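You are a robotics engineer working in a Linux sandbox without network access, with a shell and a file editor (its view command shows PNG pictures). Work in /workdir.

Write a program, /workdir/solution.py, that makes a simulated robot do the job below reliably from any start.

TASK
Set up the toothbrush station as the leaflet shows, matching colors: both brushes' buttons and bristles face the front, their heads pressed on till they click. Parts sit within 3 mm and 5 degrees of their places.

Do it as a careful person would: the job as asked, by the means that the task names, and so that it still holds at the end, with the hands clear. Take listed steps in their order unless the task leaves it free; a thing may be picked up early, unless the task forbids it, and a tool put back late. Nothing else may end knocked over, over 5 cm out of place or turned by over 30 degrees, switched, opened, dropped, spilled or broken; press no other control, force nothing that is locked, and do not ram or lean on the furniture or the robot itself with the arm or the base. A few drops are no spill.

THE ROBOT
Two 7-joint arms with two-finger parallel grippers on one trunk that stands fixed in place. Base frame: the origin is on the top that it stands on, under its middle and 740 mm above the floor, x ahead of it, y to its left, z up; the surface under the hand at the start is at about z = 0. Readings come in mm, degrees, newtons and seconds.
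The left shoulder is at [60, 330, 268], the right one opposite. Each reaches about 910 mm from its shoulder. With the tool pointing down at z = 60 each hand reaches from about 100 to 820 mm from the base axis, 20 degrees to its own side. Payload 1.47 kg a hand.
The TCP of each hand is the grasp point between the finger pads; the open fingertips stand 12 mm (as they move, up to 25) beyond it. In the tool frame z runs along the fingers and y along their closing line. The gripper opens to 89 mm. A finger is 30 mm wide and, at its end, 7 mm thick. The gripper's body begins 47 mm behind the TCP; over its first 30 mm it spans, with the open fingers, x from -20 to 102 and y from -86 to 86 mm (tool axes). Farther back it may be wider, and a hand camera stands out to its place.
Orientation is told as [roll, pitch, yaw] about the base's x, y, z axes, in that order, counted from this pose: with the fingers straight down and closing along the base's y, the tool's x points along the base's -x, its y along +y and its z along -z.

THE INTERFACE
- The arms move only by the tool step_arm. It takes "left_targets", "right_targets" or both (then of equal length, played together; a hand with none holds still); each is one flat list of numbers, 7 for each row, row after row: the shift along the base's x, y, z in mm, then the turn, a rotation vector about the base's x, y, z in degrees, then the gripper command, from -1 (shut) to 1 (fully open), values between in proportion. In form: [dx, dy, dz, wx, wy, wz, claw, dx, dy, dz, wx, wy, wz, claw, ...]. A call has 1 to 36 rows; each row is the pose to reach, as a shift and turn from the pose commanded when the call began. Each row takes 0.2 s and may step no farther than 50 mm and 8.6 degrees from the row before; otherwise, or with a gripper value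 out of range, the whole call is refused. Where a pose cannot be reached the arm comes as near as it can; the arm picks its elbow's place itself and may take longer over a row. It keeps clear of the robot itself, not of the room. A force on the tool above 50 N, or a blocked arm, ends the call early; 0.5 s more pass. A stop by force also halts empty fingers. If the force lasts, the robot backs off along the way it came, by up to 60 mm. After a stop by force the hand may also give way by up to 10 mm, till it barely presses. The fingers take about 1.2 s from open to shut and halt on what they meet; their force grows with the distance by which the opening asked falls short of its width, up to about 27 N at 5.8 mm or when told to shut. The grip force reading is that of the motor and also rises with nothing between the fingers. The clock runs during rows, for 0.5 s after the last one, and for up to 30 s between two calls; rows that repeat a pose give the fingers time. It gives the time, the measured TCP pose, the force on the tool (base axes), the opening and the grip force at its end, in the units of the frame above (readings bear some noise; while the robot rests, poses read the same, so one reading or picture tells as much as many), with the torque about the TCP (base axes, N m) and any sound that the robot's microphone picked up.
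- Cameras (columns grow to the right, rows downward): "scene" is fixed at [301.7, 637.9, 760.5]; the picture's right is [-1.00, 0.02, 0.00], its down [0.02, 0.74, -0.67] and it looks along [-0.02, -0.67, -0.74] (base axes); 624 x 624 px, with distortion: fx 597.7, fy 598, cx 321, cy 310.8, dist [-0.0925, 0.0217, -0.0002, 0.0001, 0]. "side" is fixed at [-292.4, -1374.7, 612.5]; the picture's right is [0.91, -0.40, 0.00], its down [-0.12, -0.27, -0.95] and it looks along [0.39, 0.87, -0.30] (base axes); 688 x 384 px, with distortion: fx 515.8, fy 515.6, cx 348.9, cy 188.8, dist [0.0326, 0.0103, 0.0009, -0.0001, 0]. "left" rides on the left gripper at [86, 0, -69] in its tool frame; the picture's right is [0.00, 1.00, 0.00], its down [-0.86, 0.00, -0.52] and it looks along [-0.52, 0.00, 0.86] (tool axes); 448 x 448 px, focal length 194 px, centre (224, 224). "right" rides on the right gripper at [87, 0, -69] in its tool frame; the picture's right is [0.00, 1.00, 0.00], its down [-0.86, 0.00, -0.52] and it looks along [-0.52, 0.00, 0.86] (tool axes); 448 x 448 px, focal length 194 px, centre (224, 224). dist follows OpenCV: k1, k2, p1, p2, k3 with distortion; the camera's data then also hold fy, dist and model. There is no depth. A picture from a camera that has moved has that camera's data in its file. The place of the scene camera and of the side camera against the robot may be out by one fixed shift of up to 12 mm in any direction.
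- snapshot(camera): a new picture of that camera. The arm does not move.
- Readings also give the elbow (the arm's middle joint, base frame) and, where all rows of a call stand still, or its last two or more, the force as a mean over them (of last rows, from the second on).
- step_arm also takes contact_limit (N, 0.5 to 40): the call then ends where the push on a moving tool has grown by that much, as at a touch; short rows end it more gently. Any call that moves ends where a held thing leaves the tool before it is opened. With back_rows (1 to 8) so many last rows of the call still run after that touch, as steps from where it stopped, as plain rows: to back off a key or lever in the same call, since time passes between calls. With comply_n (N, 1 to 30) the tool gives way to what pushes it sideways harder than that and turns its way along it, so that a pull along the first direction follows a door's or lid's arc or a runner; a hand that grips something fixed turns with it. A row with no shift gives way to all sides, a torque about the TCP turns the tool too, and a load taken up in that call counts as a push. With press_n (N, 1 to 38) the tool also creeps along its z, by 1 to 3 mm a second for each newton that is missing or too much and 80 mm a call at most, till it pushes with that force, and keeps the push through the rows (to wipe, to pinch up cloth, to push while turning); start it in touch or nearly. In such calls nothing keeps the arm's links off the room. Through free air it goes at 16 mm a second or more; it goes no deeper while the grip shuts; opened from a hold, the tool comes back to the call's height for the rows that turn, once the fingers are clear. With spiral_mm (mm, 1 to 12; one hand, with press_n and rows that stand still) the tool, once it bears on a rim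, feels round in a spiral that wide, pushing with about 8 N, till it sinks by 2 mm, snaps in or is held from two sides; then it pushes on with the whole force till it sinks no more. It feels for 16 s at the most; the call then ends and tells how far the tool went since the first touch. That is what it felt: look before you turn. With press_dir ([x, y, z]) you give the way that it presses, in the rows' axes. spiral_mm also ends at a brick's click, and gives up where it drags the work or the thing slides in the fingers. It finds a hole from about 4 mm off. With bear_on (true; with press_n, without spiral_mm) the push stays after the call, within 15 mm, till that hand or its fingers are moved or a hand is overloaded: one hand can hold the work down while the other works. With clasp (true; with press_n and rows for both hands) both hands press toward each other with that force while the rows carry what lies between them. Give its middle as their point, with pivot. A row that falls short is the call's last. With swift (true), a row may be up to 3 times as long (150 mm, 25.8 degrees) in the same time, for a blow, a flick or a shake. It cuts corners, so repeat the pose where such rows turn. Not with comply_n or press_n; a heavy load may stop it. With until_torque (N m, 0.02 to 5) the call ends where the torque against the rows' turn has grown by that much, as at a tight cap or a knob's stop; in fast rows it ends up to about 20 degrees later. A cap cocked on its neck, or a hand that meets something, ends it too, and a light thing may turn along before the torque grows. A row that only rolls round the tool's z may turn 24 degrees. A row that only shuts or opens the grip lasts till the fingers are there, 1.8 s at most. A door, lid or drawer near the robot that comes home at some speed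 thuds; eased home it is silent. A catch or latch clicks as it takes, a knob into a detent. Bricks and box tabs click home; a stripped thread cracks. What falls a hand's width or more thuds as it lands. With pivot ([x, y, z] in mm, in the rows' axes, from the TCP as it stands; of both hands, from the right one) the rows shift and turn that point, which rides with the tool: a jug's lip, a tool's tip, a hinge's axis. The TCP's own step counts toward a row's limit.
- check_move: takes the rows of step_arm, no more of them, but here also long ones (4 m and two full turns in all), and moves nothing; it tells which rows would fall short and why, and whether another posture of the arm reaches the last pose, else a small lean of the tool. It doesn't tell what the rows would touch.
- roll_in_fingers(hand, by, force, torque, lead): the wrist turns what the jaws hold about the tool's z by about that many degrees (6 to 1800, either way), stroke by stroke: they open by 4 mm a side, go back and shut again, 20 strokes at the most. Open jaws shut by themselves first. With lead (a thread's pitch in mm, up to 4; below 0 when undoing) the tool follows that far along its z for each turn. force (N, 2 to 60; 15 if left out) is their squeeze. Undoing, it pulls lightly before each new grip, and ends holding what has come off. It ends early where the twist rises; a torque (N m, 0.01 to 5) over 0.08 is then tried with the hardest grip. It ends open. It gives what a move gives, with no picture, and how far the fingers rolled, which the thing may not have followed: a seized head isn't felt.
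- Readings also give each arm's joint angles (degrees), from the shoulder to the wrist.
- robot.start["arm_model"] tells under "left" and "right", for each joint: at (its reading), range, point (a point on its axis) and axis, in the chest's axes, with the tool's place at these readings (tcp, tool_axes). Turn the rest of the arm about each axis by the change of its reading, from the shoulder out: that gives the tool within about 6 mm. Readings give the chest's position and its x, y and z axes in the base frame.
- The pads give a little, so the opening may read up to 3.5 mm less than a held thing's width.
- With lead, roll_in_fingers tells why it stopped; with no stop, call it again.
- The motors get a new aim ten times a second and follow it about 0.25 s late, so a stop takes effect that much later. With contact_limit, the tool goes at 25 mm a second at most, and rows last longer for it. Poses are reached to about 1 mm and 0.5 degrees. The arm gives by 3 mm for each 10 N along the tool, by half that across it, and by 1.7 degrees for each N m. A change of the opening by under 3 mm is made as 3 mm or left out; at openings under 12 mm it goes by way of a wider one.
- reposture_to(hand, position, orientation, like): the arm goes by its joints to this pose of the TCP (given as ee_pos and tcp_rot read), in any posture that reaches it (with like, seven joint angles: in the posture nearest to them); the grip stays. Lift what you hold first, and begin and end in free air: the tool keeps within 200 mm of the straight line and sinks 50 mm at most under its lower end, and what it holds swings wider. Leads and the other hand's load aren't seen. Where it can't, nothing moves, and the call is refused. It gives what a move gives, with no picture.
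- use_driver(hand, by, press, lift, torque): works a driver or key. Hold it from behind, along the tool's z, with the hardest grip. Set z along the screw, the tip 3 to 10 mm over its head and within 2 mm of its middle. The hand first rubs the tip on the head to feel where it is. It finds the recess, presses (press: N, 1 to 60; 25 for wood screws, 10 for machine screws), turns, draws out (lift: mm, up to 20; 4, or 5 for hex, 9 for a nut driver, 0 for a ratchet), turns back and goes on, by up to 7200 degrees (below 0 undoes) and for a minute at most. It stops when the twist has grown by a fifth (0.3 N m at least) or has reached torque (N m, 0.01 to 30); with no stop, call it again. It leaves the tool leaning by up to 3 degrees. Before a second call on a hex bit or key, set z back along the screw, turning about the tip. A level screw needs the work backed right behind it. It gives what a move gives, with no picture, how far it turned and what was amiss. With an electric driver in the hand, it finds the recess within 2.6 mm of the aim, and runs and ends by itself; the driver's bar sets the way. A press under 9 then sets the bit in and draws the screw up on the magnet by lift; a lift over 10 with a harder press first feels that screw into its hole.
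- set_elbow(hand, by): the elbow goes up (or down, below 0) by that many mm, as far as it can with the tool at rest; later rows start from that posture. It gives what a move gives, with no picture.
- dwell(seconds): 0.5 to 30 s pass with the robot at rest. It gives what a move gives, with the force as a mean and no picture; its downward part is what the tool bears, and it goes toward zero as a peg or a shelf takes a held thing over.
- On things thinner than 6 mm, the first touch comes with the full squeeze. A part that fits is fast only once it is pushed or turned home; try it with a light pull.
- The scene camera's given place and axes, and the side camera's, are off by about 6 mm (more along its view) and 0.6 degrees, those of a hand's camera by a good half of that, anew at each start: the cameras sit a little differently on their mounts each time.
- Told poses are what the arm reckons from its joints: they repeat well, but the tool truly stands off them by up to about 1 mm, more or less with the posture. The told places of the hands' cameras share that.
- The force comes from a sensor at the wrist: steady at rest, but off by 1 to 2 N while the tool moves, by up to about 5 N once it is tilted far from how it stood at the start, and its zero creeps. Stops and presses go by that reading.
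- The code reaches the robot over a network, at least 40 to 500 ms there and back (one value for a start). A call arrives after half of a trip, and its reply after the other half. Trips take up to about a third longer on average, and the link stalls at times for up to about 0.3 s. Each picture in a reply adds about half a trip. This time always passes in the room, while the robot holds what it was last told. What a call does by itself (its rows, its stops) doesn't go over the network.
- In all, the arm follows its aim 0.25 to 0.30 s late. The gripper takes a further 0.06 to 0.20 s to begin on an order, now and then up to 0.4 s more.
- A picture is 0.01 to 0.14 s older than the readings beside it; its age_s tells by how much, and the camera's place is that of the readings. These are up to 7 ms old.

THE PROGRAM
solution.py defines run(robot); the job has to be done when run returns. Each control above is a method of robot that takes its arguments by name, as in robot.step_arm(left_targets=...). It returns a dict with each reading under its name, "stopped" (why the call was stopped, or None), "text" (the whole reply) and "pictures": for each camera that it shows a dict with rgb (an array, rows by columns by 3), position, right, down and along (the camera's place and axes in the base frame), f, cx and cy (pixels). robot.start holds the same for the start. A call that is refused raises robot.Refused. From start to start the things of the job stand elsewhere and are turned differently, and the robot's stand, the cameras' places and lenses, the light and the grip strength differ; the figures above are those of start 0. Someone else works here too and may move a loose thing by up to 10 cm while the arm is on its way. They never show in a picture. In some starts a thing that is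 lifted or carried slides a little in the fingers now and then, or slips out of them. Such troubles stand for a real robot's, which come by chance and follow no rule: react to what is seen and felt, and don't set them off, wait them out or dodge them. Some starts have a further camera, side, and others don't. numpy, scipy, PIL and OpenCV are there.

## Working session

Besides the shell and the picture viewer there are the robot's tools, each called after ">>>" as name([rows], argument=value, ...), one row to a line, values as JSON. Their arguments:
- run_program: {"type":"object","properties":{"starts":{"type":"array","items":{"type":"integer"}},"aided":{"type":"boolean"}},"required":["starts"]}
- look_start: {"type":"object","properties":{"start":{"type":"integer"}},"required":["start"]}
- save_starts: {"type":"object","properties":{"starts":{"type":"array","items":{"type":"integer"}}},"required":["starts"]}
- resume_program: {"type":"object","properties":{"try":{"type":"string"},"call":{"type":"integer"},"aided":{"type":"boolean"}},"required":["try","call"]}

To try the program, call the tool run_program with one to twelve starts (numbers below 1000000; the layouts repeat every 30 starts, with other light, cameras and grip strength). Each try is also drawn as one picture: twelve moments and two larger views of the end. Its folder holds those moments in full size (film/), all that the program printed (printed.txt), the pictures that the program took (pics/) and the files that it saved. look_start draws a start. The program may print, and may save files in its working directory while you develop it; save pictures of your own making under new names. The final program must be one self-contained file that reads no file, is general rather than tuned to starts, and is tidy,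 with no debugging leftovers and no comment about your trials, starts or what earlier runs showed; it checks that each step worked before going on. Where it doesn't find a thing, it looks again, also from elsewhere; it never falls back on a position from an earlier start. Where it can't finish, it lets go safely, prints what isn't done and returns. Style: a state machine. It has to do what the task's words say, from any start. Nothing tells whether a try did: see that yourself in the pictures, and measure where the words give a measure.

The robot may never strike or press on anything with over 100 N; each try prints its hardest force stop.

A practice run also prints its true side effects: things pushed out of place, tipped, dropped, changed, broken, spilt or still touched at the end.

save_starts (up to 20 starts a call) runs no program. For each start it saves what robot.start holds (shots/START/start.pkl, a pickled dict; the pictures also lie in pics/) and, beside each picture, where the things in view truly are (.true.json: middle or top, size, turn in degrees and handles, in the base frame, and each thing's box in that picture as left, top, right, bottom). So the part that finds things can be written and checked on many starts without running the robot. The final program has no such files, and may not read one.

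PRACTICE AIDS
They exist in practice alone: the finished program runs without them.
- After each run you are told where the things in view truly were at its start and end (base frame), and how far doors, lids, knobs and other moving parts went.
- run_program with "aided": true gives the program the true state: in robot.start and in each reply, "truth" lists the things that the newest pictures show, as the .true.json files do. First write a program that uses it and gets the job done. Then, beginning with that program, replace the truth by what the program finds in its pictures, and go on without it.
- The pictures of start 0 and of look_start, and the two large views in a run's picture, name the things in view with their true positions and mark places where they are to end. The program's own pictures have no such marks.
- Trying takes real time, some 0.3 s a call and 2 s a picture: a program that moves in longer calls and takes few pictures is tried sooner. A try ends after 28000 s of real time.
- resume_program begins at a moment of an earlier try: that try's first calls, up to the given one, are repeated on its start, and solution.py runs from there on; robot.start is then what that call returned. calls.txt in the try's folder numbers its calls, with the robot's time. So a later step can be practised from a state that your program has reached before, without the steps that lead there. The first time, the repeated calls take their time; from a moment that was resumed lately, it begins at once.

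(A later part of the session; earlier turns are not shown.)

```bash
cd /workdir; cat src/c_sight.py
```

```text
# ---------------------------------------------------------------------- pictures

# Each material's log brightness, log red/green and log blue/green, counted from the board's.
# The first ten are told apart by their tint; the rest count as white.
COLOURS = {
    "white": (0.1, 0.135, 0.08), "board": (0, 0, 0), "glass": (-0.25, 0.0, 0.06), "lid": (-0.1, 0.05, 0.125),
    "red": (-0.85, 1.05, -0.06), "orange": (-0.5, 0.62, -0.55), "blue": (-0.85, -0.29, 0.6),
    "pink": (-0.55, 0.69, 0.31), "green": (-0.55, -0.36, -0.44), "yellow": (-0.25, 0.28, -0.78),
    "table": (0.25, 0.17, -0.02), "grey": (-0.6, 0.14, 0.14), "black": (-1.8, 0.13, 0.13),
    "steel": (-0.5, 0.15, 0.09), "tube": (-0.2, 0.06, 0.12), "lit": (0.95, 0.135, 0.08), "hidden": (0, 0, 0),
}
SPREADS = (0.05, 0.027, 0.027, 0.03, 0.09, 0.09, 0.1, 0.08, 0.07, 0.08)
MATERIALS = list(COLOURS)
PALETTE = np.array([COLOURS[m] for m in MATERIALS])
TINTS = len(SPREADS)
TINT_OF = np.array([m if m < TINTS else 0 for m in range(len(MATERIALS))])
WHITE, BOARD, GLASS, LID, TUBE, TABLE, HIDDEN = map(MATERIALS.index, "white board glass lid tube table hidden".split())


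def colour_features(rgb):
    log = np.log(np.maximum(rgb, 0) + 10.0)
    return np.stack([log.mean(-1), log[..., 0] - log[..., 1], log[..., 2] - log[..., 1]], -1)


def board_colour(rgb, guess):
    """The tint of the board: the common one nearest to the guess or, with no guess, the greenest common one."""
    features = colour_features(rgb[::3, ::3]).reshape(-1, 3)
    tints = features[(features[:, 0] > 4) & (abs(features[:, 1] - features[:, 2]) < 0.6), 1:]
    tint = guess if guess is not None else np.median(tints[np.argsort(tints.sum(1))[:len(tints) // 8]], 0)
    for _ in range(4):
        near = tints[np.linalg.norm(tints - tint, axis=1) < 0.05]
        if len(near) < 1500:
            break
        tint = near.mean(0)
    return tint


def tint_shares(rgb, balance):
    """For each tint, how likely each pixel shows it. Strong colours may be paler or deeper than listed."""
    from_white = colour_features(rgb)[..., 1:] - (balance + PALETTE[0, 1:]).astype(np.float32)
    red, blue = np.moveaxis(from_white, -1, 0) * np.clip((252 - rgb.min(-1)) / 25, 0, 1)
    likes = []
    for (a, b), spread in zip((PALETTE[:TINTS, 1:] - PALETTE[0, 1:]).tolist(), SPREADS):
        strength = a * a + b * b
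        share = np.clip((red * a + blue * b) / strength, 0.45, 1.4) if strength > 0.1 else 1
        miss = ((red - share * a) ** 2 + (blue - share * b) ** 2) / spread ** 2
        likes.append(np.square(np.square(np.square(1 / (1 + miss / 12)))) * (0.2 if strength > 0.1 else 1))
    shares = np.array(likes) / (sum(likes) + 1e-4)
    shares[[GLASS, LID]] = shares[GLASS] + shares[LID] + 0.35 * shares[WHITE]
    shares[GLASS] += 0.25 * shares[BOARD]
    return shares


class Camera:
    """What is learnt about a hand's camera: how it truly sits on its mount, and its colour cast."""

    def __init__(self):
        self.mount, self.balance = np.zeros(6), None


class View:
    """A picture from a hand's camera, taken with the tool at a known pose."""

    def __init__(self, camera, picture, tool, hands):
        self.camera, self.tool, self.hands = camera, tool, hands
        self.rgb = picture["rgb"].astype(np.float32)
        self.size = np.array(self.rgb.shape[1::-1])
        self.focal, self.centre = float(picture["f"]), np.array([picture["cx"], picture["cy"]]) - 0.5
        self.told = pose(picture["position"])
        self.told[:3, :3] = Rotation.from_matrix(
            np.array([picture["right"], picture["down"], picture["along"]]).T).as_matrix()
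        self.sway = np.zeros(4)
        self.balance = camera.balance = board_colour(self.rgb, camera.balance)

    @property
    def pose(self):
        return self.told @ pose(self.camera.mount[:3] + self.sway[:3], self.camera.mount[3:])

    @cached_property
    def tints(self):
        return tint_shares(cv2.GaussianBlur(self.rgb, (0, 0), 0.7), self.balance)

    def frame_of(self, thing):
        """The frame in which a thing's pose is kept."""
        return self.tool if thing.holder else SAME

    def pixels(self, local):
        return self.centre + self.focal * local[..., :2] / np.maximum(local[..., 2:], 1)

    def colours(self, pixels):
        flat = pixels.reshape(len(pixels), -1, 2).astype(np.float32)
        found = cv2.remap(self.rgb, flat[..., 0], flat[..., 1], cv2.INTER_CUBIC, borderMode=cv2.BORDER_REPLICATE)
        return found.reshape(*pixels.shape[:-1], 3)

    def cast(self, pixels, things):
        """What should show at these pixels: its distance, its material and its solid's id."""
        rays = unit(np.hstack([(pixels - self.centre) / self.focal, np.ones((len(pixels), 1))]))
        depth, material, solid_id = np.full(len(rays), np.inf), np.full(len(rays), TABLE), np.zeros(len(rays), int)
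        eye = self.pose
        for solids, place in self.hands + [(t.solids, self.frame_of(t) @ t.pose) for t in things]:
            local = inverse(place) @ eye
            turned = rays @ local[:3, :3].T
            for solid in solids:
                found = solid.hit(local[:3, 3], turned)
                nearer = found < depth
                depth[nearer], material[nearer], solid_id[nearer] = (
                    found[nearer], MATERIALS.index(solid.material), id(solid))
        return depth, material, solid_id


# ---------------------------------------------------------------------- fitting outlines to edges

# The visible edge samples of a thing in a view: the points, how a shift of each moves it across its edge
# (camera axes), its miss in pixels, its length, its clearness, the step in brightness and the outward side.
Edges = namedtuple("Edges", "points slopes miss length clear step outward")


def expected_edges(view, thing, things):
    """The samples of a thing's outline that should show, with the change of colour across each."""
    place = inverse(view.pose) @ view.frame_of(thing) @ thing.pose
    eye = inverse(place)[:3, 3]
    chosen = [(s, s.outline(eye)) for s in thing.solids]
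    points = apply(place, np.vstack([s.points[shows] for s, shows in chosen]))
    spans = np.vstack([s.spans[shows] for s, shows in chosen]) @ place[:3, :3].T
    owner = np.concatenate([np.full(shows.sum(), id(s)) for s, shows in chosen])
    at, along = view.pixels(points), view.pixels(points + spans / 2) - view.pixels(points - spans / 2)
    keep = (at > 5).all(1) & (at < view.size - 6).all(1) & (points[:, 2] > 20) & (np.hypot(*along.T) > 0.2)
    points, owner, at, along = points[keep], owner[keep], at[keep], along[keep]
    across = unit(along[:, ::-1] * (-1, 1))
    depth, material, solid = (column.reshape(4, -1) for column in view.cast(
        np.vstack([at + across * step for step in (-0.4, 0.4, -1.6, 1.6)]), things))
    own = solid[:2] == owner
    keep = own.any(0) & (own | (depth[:2] > np.linalg.norm(points, axis=1) - 2.5)).all(0)
    keep &= (material[:2] == material[2:]).all(0) & (material != HIDDEN).all(0)
    keep &= (material[0] != material[1]) & (own | (material[:2] != GLASS)).all(0)
    change, outward = PALETTE[material[1]] - PALETTE[material[0]], 1.0 * own[0] - own[1]
    return points[keep], at[keep], along[keep], change[keep], outward[keep]


def find_edges(view, thing, things, reach):
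    """Looks for each expected edge within reach pixels of where it should be."""
    points, at, along, change, outward = expected_edges(view, thing, things)
    if not len(points):
        return None
    length, along = np.minimum(np.hypot(*along.T), 3), unit(along)
    across, rows = along[:, ::-1] * (-1, 1), np.arange(len(at))
    steps = np.arange(-reach - 1, reach + 1.01, 0.25)
    lines = at[:, None] + steps[:, None] * across[:, None]
    profile = np.mean([view.colours(lines + side * along[:, None]) for side in (-0.8, 0, 0.8)], 0)
    features = colour_features(profile)
    rise = features[:, 8:] - features[:, :-8]
    tint = change[:, 1:] / np.maximum(np.linalg.norm(change[:, 1:], axis=1), 0.08)[:, None]
    score = (rise[..., 1:] * tint[:, None]).sum(-1) + np.where(
        abs(change[:, :1]) > 0.65, 0.5 * rise[..., 0] * np.sign(change[:, :1]), 0.2 * abs(rise[..., 0]))
    best = (score * np.exp(-0.5 * (steps[4:-4] / reach) ** 2)).argmax(1)
    level = (profile * unit(profile[rows, best + 8] - profile[rows, best])[:, None]).sum(-1)
    steep, miss = np.maximum(level[:, 4:] - level[:, :-4], 0) ** 2 + 1e-9, steps[4:-4][best]
    for _ in range(4):
        weight = steep * np.exp(-0.5 * (steps[2:-2] - miss[:, None]) ** 2)
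        miss = (weight * steps[2:-2]).sum(1) / weight.sum(1)
    slopes = np.column_stack([across, -(across * points[:, :2]).sum(1) / points[:, 2]]) * view.focal / points[:, 2:]
    clear = np.clip((score[rows, best] - 0.02) / 0.06, 0, 1)
    return Edges(points, slopes, miss, length, clear, np.tanh(2 * rise[rows, best, 0]), outward)


# How far a pose may be off, as shifts along and turns about the axes of the frame that it is kept in.
LEVEL = (10, 10, 0.5, 0.2, 0.2, 20)
ANYHOW = (10, 10, 4, 10, 10, 20)
MOUNT = (4, 4, 6, 0.4, 0.4, 0.4)
# A view may be off by a shift in mm; bright patches and whole things may look larger by some pixels.
SWAY = (0.5, 0.5, 0.5, 0.3)
SWELL = 0.25

Match = namedtuple("Match", "share length")


def edge_rates(view, thing, edges, part, unknowns):
    """How each edge sample moves with the unknowns of a fit."""
    eye = inverse(view.frame_of(thing)) @ view.pose
    slopes, arms = edges.slopes @ eye[:3, :3].T, apply(eye, edges.points) - apply(thing.pose, thing.pivot)
    rates = np.zeros((len(slopes), unknowns))
    rates[:, part[thing]] = np.column_stack([slopes, np.radians(np.cross(arms, slopes)), edges.outward])
    rates[:, part[view]] = np.column_stack([-edges.slopes, edges.step])
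    if view.camera in part:
        rates[:, part[view.camera]] = -np.hstack([edges.slopes, np.radians(np.cross(edges.points, edges.slopes))])
    return rates


def firmness_of(thing, sigmas):
    """How firmly a fit keeps to a pose. A faced thing may spin about its own axis as about the frame's z."""
    axis = np.r_[0, 0, 0, thing.pose[:3, 2], 0]
    firmness = np.linalg.inv(np.diag(np.square(sigmas)) + np.outer(axis, axis) * sigmas[5] ** 2)
    return firmness if thing.faced else firmness + 100 * np.outer(axis, axis)


def fit(doubts, views, things, cameras=(), reaches=(5, 3, 1.5)):
    """Shifts the things in doubts, and the mounts of these cameras, till the outlines lie on the edges.

    Gives for each thing the share of its outline that was found, and that outline's length in pixels.
    """
    before = {thing: thing.pose for thing in doubts}
    sigmas = {thing: (*doubt, SWELL) for thing, doubt in doubts.items()}
    sigmas |= {camera: MOUNT for camera in cameras} | {view: SWAY for view in views}
    ends = np.cumsum([len(sigma) for sigma in sigmas.values()])
    part = {key: slice(end - len(sigma), end) for (key, sigma), end in zip(sigmas.items(), ends)}
    firmness = 1 / np.concatenate(list(sigmas.values())) ** 2
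    for reach in reaches:
        seen = [(view, thing, find_edges(view, thing, things, reach)) for view in views for thing in doubts]
        seen = [(thing, edges, edge_rates(view, thing, edges, part, ends[-1]), edges.miss - view.sway[3] * edges.step)
                for view, thing, edges in seen if edges]
        drift = [np.r_[apply(t.pose, t.pivot) - apply(before[t], t.pivot), turn_between(before[t], t.pose), 0]
                 for t in doubts]
        tether, change = np.diag(firmness), np.zeros(ends[-1])
        for thing in doubts:
            tether[part[thing], part[thing]] = firmness_of(thing, sigmas[thing])
        homeward = -tether @ np.concatenate(drift + [c.mount for c in cameras] + [v.sway for v in views])
        for width in reach * np.array([0.8, 0.5, 0.35, 0.35]):
            stiffness, pull = tether.copy(), homeward.copy()
            for _, edges, rates, miss in seen:
                weight = edges.length * edges.clear / (1 + ((miss - rates @ change) / width) ** 2) ** 2
                stiffness += rates.T @ (rates * weight[:, None])
                pull += rates.T @ (weight * miss)
            change = np.linalg.solve(stiffness, pull)
        for thing in doubts:
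            place, step = apply(thing.pose, thing.pivot), change[part[thing]]
            thing.pose = pose(place + step[:3], step[3:6]) @ pose(-place) @ thing.pose
        for camera in cameras:
            camera.mount = camera.mount + change[part[camera]]
        for view in views:
            view.sway = view.sway + change[part[view]]
    tally = {thing: np.zeros(2) for thing in doubts}
    for thing, edges, rates, miss in seen:
        tally[thing] += (edges.length * edges.clear) @ (abs(miss - rates @ change) < 0.9), edges.length.sum()
    return {thing: Match(found / (length + 10), length) for thing, (found, length) in tally.items()}


# ---------------------------------------------------------------------- searching by colour

class Evidence:
    """Says how well poses of a thing agree with the colours in some views, beside the things known already."""
    STRIDE = 3

    def __init__(self, views, known):
        self.views, self.layers = views, []
        for view in views:
            columns, rows = (np.arange(1, n + 2, self.STRIDE) for n in view.size)
            grid = np.stack(np.meshgrid(columns, rows), -1)
            depth, material, _ = (a.reshape(grid.shape[:2]) for a in view.cast(grid.reshape(-1, 2), known))
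            self.layers.append((depth.astype(np.float32), np.where(material == HIDDEN, -1, TINT_OF[material])))

    def at(self, index, local, tint, cap=0.1):
        """From -1 to 1 for points in a view's camera frame: whether their pixels have this tint.

        It is no more than cap where what lies behind may have that tint too. Glass has its tint only over the board.
        """
        view, (depth, backdrop) = self.views[index], self.layers[index]
        x, y, z = local
        scale = np.float32(view.focal) / np.maximum(z, 1)
        u, v = (x * scale + np.float32(view.centre[0] + 0.5)), (y * scale + np.float32(view.centre[1] + 0.5))
        shows = (z > 20) & (u > 0) & (v > 0) & (u < view.size[0]) & (v < view.size[1])
        u, v = (u * shows).astype(np.int32), (v * shows).astype(np.int32)
        cell = v // self.STRIDE * depth.shape[1] + u // self.STRIDE
        shows &= (depth.take(cell) + 12) ** 2 > x * x + y * y + z * z
        value, behind = 2 * view.tints.take((tint * view.size[1] + v) * view.size[0] + u) - 1, backdrop.take(cell)
        shows &= (behind != GLASS) & (behind != LID) | (tint <= LID)
        value = np.where(((tint == GLASS) | (tint == LID)) & (behind != BOARD), np.maximum(value, -0.3), value)
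        return np.where((behind == tint) | (behind < 0), np.minimum(value, cap), value) * shows, shows

    def of_points(self, points, tint):
        return sum(self.at(i, apply(inverse(view.pose), points).T, tint)[0] for i, view in enumerate(self.views))

    def of_poses(self, thing, poses, only=None, of_mark=False):
        """For each pose, the summed evidence of the thing's probes and how many of them show."""
        points, normals, tints = thing.probes(only)
        total = count = 0
        for index, view in enumerate(self.views):
            places = (inverse(view.pose) @ view.frame_of(thing) @ poses).astype(np.float32)
            turns, shifts = places[:, :3, :3], places[:, :3, 3]
            turned = (turns.transpose(1, 0, 2).reshape(-1, 3) @ points.T).reshape(3, len(poses), -1)
            local = turned + shifts.T[..., None]
            toward = -np.einsum("nij,ni->nj", turns, shifts) @ normals.T - (points * normals).sum(1)
            facing = toward > 0
            if of_mark:
                facing = np.maximum(toward / np.linalg.norm(local, axis=0) - 0.3, 0) / len(points)
            value, shows = self.at(index, local, tints, 1 if of_mark else 0.1)
            total, count = total + (value * facing).sum(1), count + (shows * facing).sum(1)
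        return total, count

    def agreement(self, thing):
        total, count = self.of_poses(thing, thing.pose[None])
        return float(total[0] / (count[0] + 15))

    def denies(self, thing):
        """Whether the colours plainly speak against a thing's pose, both all over it and on its key solid."""
        tallies = [self.of_poses(thing, thing.pose[None], only) for only in (None, thing.key)]
        return all(count[0] > 20 and total[0] < -0.6 * count[0] for total, count in tallies)

    def climb(self, thing, spread, rounds=5):
        """Moves a thing to the best pose nearby; it may shift, and turn about its pivot, by about spread."""
        random, mean, spread = np.random.default_rng(0), np.zeros(6), np.array(spread, float)
        about = apply(thing.pose, thing.pivot)
        for _ in range(rounds):
            tries = mean + spread * random.standard_normal((240, 6))
            tries[0] = mean
            poses = np.tile(SAME, (len(tries), 1, 1))
            poses[:, :3, :3] = Rotation.from_rotvec(tries[:, 3:], degrees=True).as_matrix()
            poses[:, :3, 3] = tries[:, :3] + about - poses[:, :3, :3] @ about
            best = tries[np.argsort(-self.of_poses(thing, poses @ thing.pose)[0])[:24]]
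            mean, spread = best.mean(0), 0.8 * best.std(0) + 0.2 * spread
        thing.pose = pose(mean[:3] + about, mean[3:]) @ pose(-about) @ thing.pose

    def face(self, thing, gain=0):
        """Spins a thing about its own axis to where its mark shows best, if that is better by this gain.

        It gives how well the mark then shows: above 0 where it is seen, below 0 where it should show and doesn't.
        """
        poses = thing.pose @ np.array([spin(Z, angle) for angle in range(0, 360, 6)])
        scores = self.of_poses(thing, poses, thing.mark, of_mark=True)[0]
        scores = (2 * scores + np.roll(scores, 1) + np.roll(scores, -1)) / 4
        best = scores.argmax() if scores.max() >= max(scores[0] + gain, gain / 3) else 0
        thing.pose = poses[best]
        return scores[best]

    def right_end(self, thing):
        """Turns a lying timer end over end if its sand shows at the other end."""
        poses = thing.pose, thing.reversed
        warmth = 0
        for view in self.views:
            pixels = view.pixels(apply(inverse(view.pose), [apply(place, thing.sand) for place in poses]))
            if (view.cast(pixels, [thing])[1] == TUBE).all() and ((pixels > 0) & (pixels < view.size)).all():
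                warmth += np.diff(colour_features(view.colours(pixels)) @ (0, 1, -1))[0]
        thing.pose = poses[int(warmth > 0)]

    def improved(self, thing, guess):
        """The best pose near a guess."""
        thing.pose = guess
        rest = (0, 0, 0, 8 * thing.faced) if lean(guess) < 1 else (4, 10, 10, 10)
        self.climb(thing, (thing.grain, thing.grain, *rest))
        if thing.mark:
            self.face(thing)
        return thing.pose

    def line_guesses(self, thing, area, floor, count):
        """The level poses at which a thing's lit faces best match the lines that the views show at their height."""
        points, spans = np.vstack([s.points for s in thing.lit]), np.vstack([s.spans for s in thing.lit])
        axes = [np.arange(low - 20, high + 20, 2.0) for low, high in zip(*area)]
        plane = np.stack(np.meshgrid(*axes, [floor + points[:, 2].mean()]), -1)[:, :, 0]
        lines = 0
        for view, (depth, _) in zip(self.views, self.layers):
            local = apply(inverse(view.pose), plane)
            pixels = view.pixels(local)
            light = colour_features(view.colours(pixels))[..., 0]
            rise = cv2.Sobel(light, -1, 1, 0) + 1j * cv2.Sobel(light, -1, 0, 1)
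            shows = (local[..., 2] > 20) & (pixels > 2).all(-1) & (pixels < view.size - 3).all(-1)
            column, row = np.moveaxis((pixels * shows[..., None] + 0.5).astype(int) // self.STRIDE, -1, 0)
            shows &= depth[row, column] > np.linalg.norm(local, axis=-1)
            lines = lines - shows * rise ** 2 / (abs(rise) ** 2 + 0.3)
        lines = [cv2.GaussianBlur(part.astype(np.float32), (0, 0), 1.5) for part in (lines.real, lines.imag)]
        scores = []
        for yaw in range(0, 360, 5):
            cells = np.round(apply(spin(Z, yaw), points - thing.middle)[:, :2] / 2).astype(int) + 40
            stencil = np.zeros((81, 81), np.complex64)
            np.add.at(stencil, tuple(cells.T[::-1]), (apply(spin(Z, yaw), unit(spans)) @ (1, 1j, 0)) ** 2)
            scores.append(cv2.filter2D(lines[0], -1, stencil.real) + cv2.filter2D(lines[1], -1, stencil.imag))
        scores, plane, found = np.array(scores)[:, 28:-28, 28:-28], plane[28:-28, 28:-28], []
        for _ in range(count):
            turn, row, column = np.unravel_index(scores.argmax(), scores.shape)
            found.append(pose((*plane[row, column, :2], floor), Z * 5 * turn) @ pose(-thing.middle * (1, 1, 0)))
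            scores[np.arange(turn - 6, turn + 7) % 72, max(row - 8, 0):row + 9, max(column - 8, 0):column + 9] = -np.inf
        return found

    def colour_guesses(self, thing, area, floor, tilt, count):
        """The likeliest distinct poses of a thing that rests within an area, each with its score.

        A patch of the right colour counts for more the better it stands out from what is round it.
        """
        turns = resting_turns(thing, tilt)
        height = floor + np.median(turns[:, 2, :3] @ thing.key.middle + turns[:, 2, 3])
        grid = np.stack(np.meshgrid(*(np.arange(low, high, thing.grain) for low, high in zip(*area)), [height]), -1)
        likely = self.of_points(grid.reshape(-1, 3), TINT_OF[MATERIALS.index(thing.key.material)])
        likely, blur = likely.reshape(grid.shape[:2]), thing.key.radius / thing.grain / 3
        likely = cv2.GaussianBlur(likely, (0, 0), blur) - 0.7 * cv2.GaussianBlur(likely, (0, 0), 4 * blur)
        peaks = np.flatnonzero(likely == cv2.dilate(likely, np.ones((5, 5))))
        peaks = peaks[np.argsort(-likely.ravel()[peaks])[:10 if len(turns) < 50 else 4]]
        around = np.array([(i, j, 0) for i in (-1, 0, 1) for j in (-1, 0, 1)]) * thing.grain
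        places = (grid.reshape(-1, 3)[peaks, None] + around).reshape(-1, 3) * (1, 1, 0) + floor * Z
        poses = np.repeat(turns[None], len(places), 0)
        poses[..., :3, 3] += places[:, None]
        poses = poses.reshape(-1, 4, 4)
        scores = self.of_poses(thing, poses)[0] + 100 * likely.ravel()[peaks].repeat(len(around) * len(turns))
        found, marks = [], poses[:, :3, :3] @ thing.corners[::len(thing.corners) // 7].T + poses[:, :3, 3:]
        for _ in range(count):
            best = scores.argmax()
            found.append((scores[best], poses[best]))
            scores = np.where(np.linalg.norm(marks - marks[best], axis=1).mean(1) < 4 * thing.grain, -np.inf, scores)
        return found


def resting_turns(thing, tilt):
    """Ways for a thing to rest on z = 0 at this tilt, with its key solid over the origin."""
    if tilt in (0, 180):
        turns = [spin(Z, yaw) @ spin(Y, tilt) for yaw in range(0, 360, 15 if thing.faced else 360)]
    else:
        turns = [spin(Z, way) @ spin(Y, tilt) @ spin(Z, yaw)
                 for way in range(0, 360, 15) for yaw in range(0, 360, 90 if thing.faced else 360)]
    for turn in turns:
        turn[:3, 3] = *-apply(turn, thing.key.middle)[:2], -apply(turn, thing.corners)[:, 2].min()
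    return np.array(turns)
```

```bash
cd /workdir; cat src/d_scene.py
```

```text
# ---------------------------------------------------------------------- where things are

# How far a held part may be off in the tool frame: as it was gripped, and after sliding between the pads.
GRIPPED = (1, 0.3, 0.7, 0.7, 2.5, 3)
SLID = (4, 0.3, 6, 0.7, 8, 5)
# How far the base, and a part that stands in its seat, may be from where they were seen last.
STEADY = (0.7, 0.7, 0.4, 0.05, 0.05, 0.2)
SEATED = (2, 2, 0.5, 1, 1, 4)
# How well a button or bristles have to show to count as seen.
PLAIN_MARK = 0.08

# How far a part is from its seat: short of it along the way in, beside that way, leaning and spun.
Offset = namedtuple("Offset", "short beside lean spun")


class Scene:
    """The board, the base and the parts, each with its pose once it has been found."""

    def __init__(self):
        self.board, self.base = make_board(), make_base()
        self.parts = make_parts(self.base)
        self.last_seen, self.alarms, self.walls, self.pegs = {}, [], [], []

    def known(self, *but):
        return [t for t in (self.board, self.base, *self.parts) if t.pose is not None and t not in but]

    def missing(self):
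        """The things to be looked for, the largest first."""
        largest_first = self.base, *sorted(self.parts, key=lambda part: -part.key.radius)
        return [thing for thing in largest_first if thing.pose is None]

    def unknown_height(self):
        """How high the things reach whose places are not known."""
        adrift = [part.pose[2, 3] + part.high[2] for part in self.parts if part.placed and self.base.pose is None]
        return max([0] + adrift + [STANDING + thing.high[2] for thing in self.missing()])

    def floor(self, point):
        """The height of what a thing at this place stands on."""
        if self.base.pose is not None and (abs(apply(inverse(self.base.pose), point)[:2]) < (50, 130)).all():
            return self.base.pose[2, 3] + BASE_TOP
        return BOARD_TOP * (abs(apply(inverse(self.board.pose), point)[:2]) < BOARD_HALF).all()

    def seat_pose(self, part):
        """Where a part belongs, facing the base's front."""
        return pose(apply(part.seat.on.pose, part.seat.at)) @ pose(-self.base.pose[:3, 3]) @ self.base.pose

    def offset(self, part, place):
        local = inverse(self.seat_pose(part)) @ place
        short = -local[:3, 3] @ part.seat.way
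        return Offset(short, np.linalg.norm(local[:3, 3] + short * part.seat.way), lean(local),
                      abs(lean_and_yaw(local)[1]) * part.faced)

    def is_engaged(self, part):
        """Whether a part has begun to enter its seat."""
        if part.seat.on.pose is None or self.base.pose is None:
            return False
        off = self.offset(part, part.pose)
        return -4 < off.short < part.seat.length - 2 and off.beside < 5 and off.lean < 7

    def stage_pose(self, part):
        """Where a part that slides in is first laid on the board, before its slot."""
        return self.seat_pose(part) @ pose(-part.seat.way * part.seat.hover - Z * part.seat.at[2])

    def is_staged(self, part):
        if not part.slides or self.base.pose is None:
            return False
        return distance(part.pose, self.stage_pose(part)) < 9 and angle_between(part.pose, self.stage_pose(part)) < 6

    def is_in_place(self, part, slack=0.0):
        if not self.is_engaged(part) or part.clicks and not part.clicked:
            return False
        off = self.offset(part, part.pose)
        return max(abs(off.short), off.beside) < 3 + slack and max(off.lean, off.spun) < 3.5 + slack + 3 * part.clicks

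    def is_bare(self, part):
        """Whether a part is not under the cover."""
        covers = [t for t in self.known(part) if t.see_through]
        return all(np.linalg.norm((cover.centre - part.centre)[:2]) > 25 for cover in covers)

    def forget(self, thing):
        """Drops a thing's pose. Parts that are seated keep theirs, and follow once the base is found again."""
        self.last_seen[thing] = thing.pose
        thing.pose, thing.holder, thing.placed, thing.pivot = None, None, False, thing.middle

    def carry_along(self, before):
        """Moves the seated parts as the base has moved from this pose."""
        for part in self.parts:
            if part.placed:
                part.pose = self.base.pose @ inverse(before) @ part.pose

    def find_board(self, views):
        self.board.pose, evidence = pose((350, 0, BOARD_TOP)), Evidence(views, [])
        for spread in (90, 40):
            evidence.climb(self.board, (spread, spread, 0, 0, 0, spread / 20), 6)
        if fit({self.board: LEVEL}, views, [self.board], reaches=(12, 8, 5, 3))[self.board].share < 0.15:
            self.board.pose = None

    def calibrate(self, views, things, reaches):
        """Fits the cameras' mounts together with these things."""
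        cameras = list({view.camera: None for view in views})
        doubts = {thing: LEVEL if lean(thing.pose) < 1 else ANYHOW for thing in things}
        fit(doubts, views, self.known(), cameras, reaches)
        self.refine(self.board, views, LEVEL, (6, 3))
        self.walls = make_walls(self.board)

    def refine(self, thing, views, doubt, reaches=(5, 3, 1.5)):
        """Fits one thing and says how well it matches, leaving the views as they were."""
        sways = [view.sway for view in views]
        match = fit({thing: doubt}, views, self.known(), reaches=reaches)[thing]
        for view, sway in zip(views, sways):
            view.sway = sway
        return match

    def settle(self, thing, views, floor):
        """Fits a guess at a thing's pose and gives its match.

        What nearly stands is taken to stand, and what dips into its floor is taken to rest on it.
        """
        if thing is not self.base and (len(views) > 2 or lean(thing.pose) > 1 or thing.lit):
            match = self.refine(thing, views, ANYHOW, (6, 4, 3, 2))
            rise = np.radians(lean(thing.pose)) * np.ptp(thing.corners[:, :2], axis=0).max()
            dip = self.floor(thing.centre) - apply(thing.pose, thing.corners)[:, 2].min()
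            if rise < 3.5 and abs(thing.pose[2, 3] - floor) < 5:
                level = pose((*thing.centre[:2], floor), Z * lean_and_yaw(thing.pose)[1])
                thing.pose = level @ pose(-thing.middle * (1, 1, 0))
            elif 1 < dip < 6:
                thing.pose = raised(thing.pose, dip)
            else:
                return match
        return self.refine(thing, views, LEVEL, (6, 3, 1.5))

    def is_possible(self, thing):
        """Whether a part keeps out of the table, the board and the base's body, or the base has kept its heading."""
        if thing is self.base:
            return angle_between(thing.pose, self.last_seen.get(thing, thing.pose)) < 90
        points = apply(thing.pose, thing.cloud())
        rooms = [wall.room(points) for wall in self.walls[:2]]
        if self.base.pose is not None and not thing.slides:
            rooms.append(self.base.bulk.room(apply(inverse(self.base.pose), points)))
        return np.min(rooms) > -6

    def guesses(self, thing, evidence, area):
        """Batches of guesses at a thing's pose, each with its floor: standing first, then in every way it can rest."""
        top = BOARD_TOP + BASE_TOP
        rests = [[(STANDING, 0)], [(BOARD_TOP, 90), (BOARD_TOP, 180), (0, 0), (0, 90), (top, 0), (top, 90)]]
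        for height in (STANDING / 2, STANDING, 0) if thing.lit else ():
            yield [(STANDING, guess) for guess in evidence.line_guesses(thing, area, height, 3)]
        for ways in rests if thing.seat else rests[:1]:
            found = [(score, floor, guess) for floor, tilt in ways
                     for score, guess in evidence.colour_guesses(thing, area, floor, tilt, 2)]
            if thing.seat and thing.seat.on.pose is not None and self.base.pose is not None:
                seat = self.seat_pose(thing)
                found += [(np.inf, seat[2, 3], seat)] * int(evidence.of_poses(thing, seat[None])[0][0] > 0)
            found = sorted(found, key=lambda guess: -guess[0])[:len(ways) // 2 + 2]
            lying = [(floor, guess) for _, floor, guess in found if thing.mark and lean(guess) > 45]
            found += [(0, floor, thing.reversed) for floor, thing.pose in lying[:2]]
            yield [(floor, evidence.improved(thing, guess)) for _, floor, guess in found]

    def area(self, near):
        """The corners of where a hand could take a thing, on the board and before it: all, or near one place."""
        low, high = self.board.centre[:2] - BOARD_HALF - (135, 15), self.board.centre[:2] + BOARD_HALF + 15
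        if near is None:
            return low, high
        return np.clip(np.clip(near[:2], low, high) + [[-200], [200]], low, high)

    def locate(self, thing, views, near=None, wary=False):
        """Looks for a thing and says whether it was found. When wary, a leaning pose has to match well."""
        area, evidence = self.area(near), Evidence(views, self.known(thing))
        best, found = (0.75 if wary else 0.68) - 0.2 * thing.see_through, None
        for batch in self.guesses(thing, evidence, area):
            for floor, thing.pose in batch:
                match = self.settle(thing, views, floor)
                score = match.share + evidence.agreement(thing)
                share, length = (0.62, 100) if wary and lean(thing.pose) > 1 else (0.42, 40)
                inside = np.allclose(np.clip(thing.centre[:2], *area), thing.centre[:2], atol=30)
                matches = match.share > share and match.length > length
                if inside and matches and score > best and self.is_possible(thing):
                    best, found = score, thing.pose
            if best > 0.9:
                break
        thing.pose = found
        if found is None:
            return False
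        if thing.mark:
            thing.mark_seen = evidence.face(thing, 0.06) > PLAIN_MARK
        elif thing.tapered and (lean(found) > 45 or thing in self.last_seen):
            self.best_fit(thing, views, ANYHOW if 1 < lean(found) < 179 else LEVEL, thing.reversed)
        elif thing.sand is not None and lean(found) > 120:
            thing.pose = thing.reversed
        elif thing.sand is not None and lean(found) > 60:
            evidence.right_end(thing)
        if not thing.faced:
            tilt, way = lean(thing.pose), np.degrees(np.arctan2(thing.pose[1, 2], thing.pose[0, 2]))
            thing.pose = pose(thing.pose[:3, 3]) @ spin(Z, way * (tilt > 1)) @ spin(Y, tilt)
        if thing.seat:
            thing.placed = self.is_in_place(thing, 1.5)
        elif thing in self.last_seen:
            self.carry_along(self.last_seen[thing])
        return True

    def best_fit(self, thing, views, doubt, *others):
        """Fits a thing from its pose and from these others, searching narrowly and widely, and keeps the best."""
        tries = []
        for thing.pose, reaches in itertools.product((thing.pose, *others), ((2.5, 1.5), (7, 4, 2.5, 1.5))):
            tries.append((self.refine(thing, views, doubt, reaches), thing.pose))
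        match, thing.pose = max(tries, key=lambda each: each[0].share)
        return match

    def confirm(self, thing, view, doubt):
        """Measures a thing afresh; False if the view doesn't show it where it is thought to be.

        A mark near the axis tells little of a small spin, so such a spin is believed only in part.
        """
        before, evidence = thing.pose, Evidence([view], self.known(thing))
        if thing.mark:
            self.best_fit(thing, [view], doubt)
            thing.mark_seen &= evidence.face(thing, 0.06) > -PLAIN_MARK / 2
        others = [thing.reversed] if thing.tapered and lean(before) > 45 else []
        if self.best_fit(thing, [view], doubt, *others).share < 0.4 or evidence.agreement(thing) < -0.25:
            thing.pose = before
            return False
        if thing.mark:
            spun, noise = lean_and_yaw(inverse(before) @ thing.pose)[1], 40 / thing.mark.middle[0]
            thing.pose = thing.pose @ spin(Z, -spun * noise ** 2 / (spun ** 2 + noise ** 2))
        return True

    def read_mark(self, thing, views):
        """Tells which way a thing faces, and says whether its mark was seen."""
        thing.mark_seen = Evidence(views, self.known(thing)).face(thing) > PLAIN_MARK
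        self.refine(thing, views, SEATED, (2.5, 1.5))
        return thing.mark_seen

    def distrust(self, thing, view):
        """Forgets a thing that a view doesn't show in its place, unless such a view has misled about it before."""
        if any(other is thing and distance(place, thing.pose) < 4 and distance(tool, view.tool) < 25
               for other, place, tool in self.alarms):
            return False
        self.alarms.append((thing, thing.pose, view.tool))
        self.forget(thing)
        return True

    def has_left(self, thing, view, evidence):
        """Whether a view shows that a thing is no longer where it was. The base is checked the most closely."""
        if thing is not self.base and not evidence.denies(thing):
            return False
        before = thing.pose
        match = self.best_fit(thing, [view], LEVEL)
        shifted = distance(before, thing.pose) > 3 or angle_between(before, thing.pose) > 1.5
        thing.pose = before
        if thing is self.base:
            return match.length > 200 and match.share < 0.42 or match.length > 400 and shifted
        return match.share < 0.55

    def notice_moves(self, view):
        """Forgets each thing that a view shows to have left its place, and says whether there was one."""
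        evidence = Evidence([view], self.known())
        gone = [t for t in self.known(self.board) if not t.holder and self.has_left(t, view, evidence)]
        return any([self.distrust(thing, view) for thing in gone])

    def search(self, views, near, wary):
        """Brings all up to date from views round a place: what has left, where the base is, and what was missing."""
        for view in views:
            self.notice_moves(view)
        before = self.base.pose
        if before is not None:
            match = self.best_fit(self.base, views, LEVEL)
            if match.length < 1500 or match.share < 0.7:
                self.base.pose = before
            self.carry_along(before)
        for thing in self.missing():
            self.locate(thing, views, near, wary)

    def measure_held(self, part, hold, view):
        """Measures how a part sits in the fingers, against its seat; False if the view doesn't show it there."""
        gripped, evidence = part.pose, Evidence([view], self.known(part))
        best, start, doubt, twist = 0, gripped, None, np.r_[np.ones(5), 0.03 if hold.flat else 1]
        for spread, handicap in ((None, 0), ((4, 0, 6, 0, 6, 5), 0.1), ((10, 0, 14, 0, 30, 10), 0.2)):
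            part.pose, trial = gripped, twist * (SLID if spread else GRIPPED)
            if spread:
                evidence.climb(part, twist * spread, 6)
            match = self.refine(part, [view], trial, (4, 2.5, 1.5))
            score = match.share + 0.5 * evidence.agreement(part) - handicap
            if match.share > 0.35 and score > best:
                best, start, doubt = score, part.pose if spread else gripped, trial
        part.pose = start
        if best:
            self.fit_against_seat(part, doubt, view)
        return best > 0

    def fit_against_seat(self, part, doubt, view):
        """Fits a held part and its seat together. The base keeps its pose: what it seems to be off is the hand's."""
        before = self.base.pose
        fit({part: doubt, part.seat.on: SEATED, self.base: STEADY}, [view], self.known(), reaches=(4, 2.5, 1.5))
        back, self.base.pose = before @ inverse(self.base.pose), before
        part.pose = inverse(view.tool) @ back @ view.tool @ part.pose
        if part.clicks:
            part.seat.on.pose = back @ part.seat.on.pose
```

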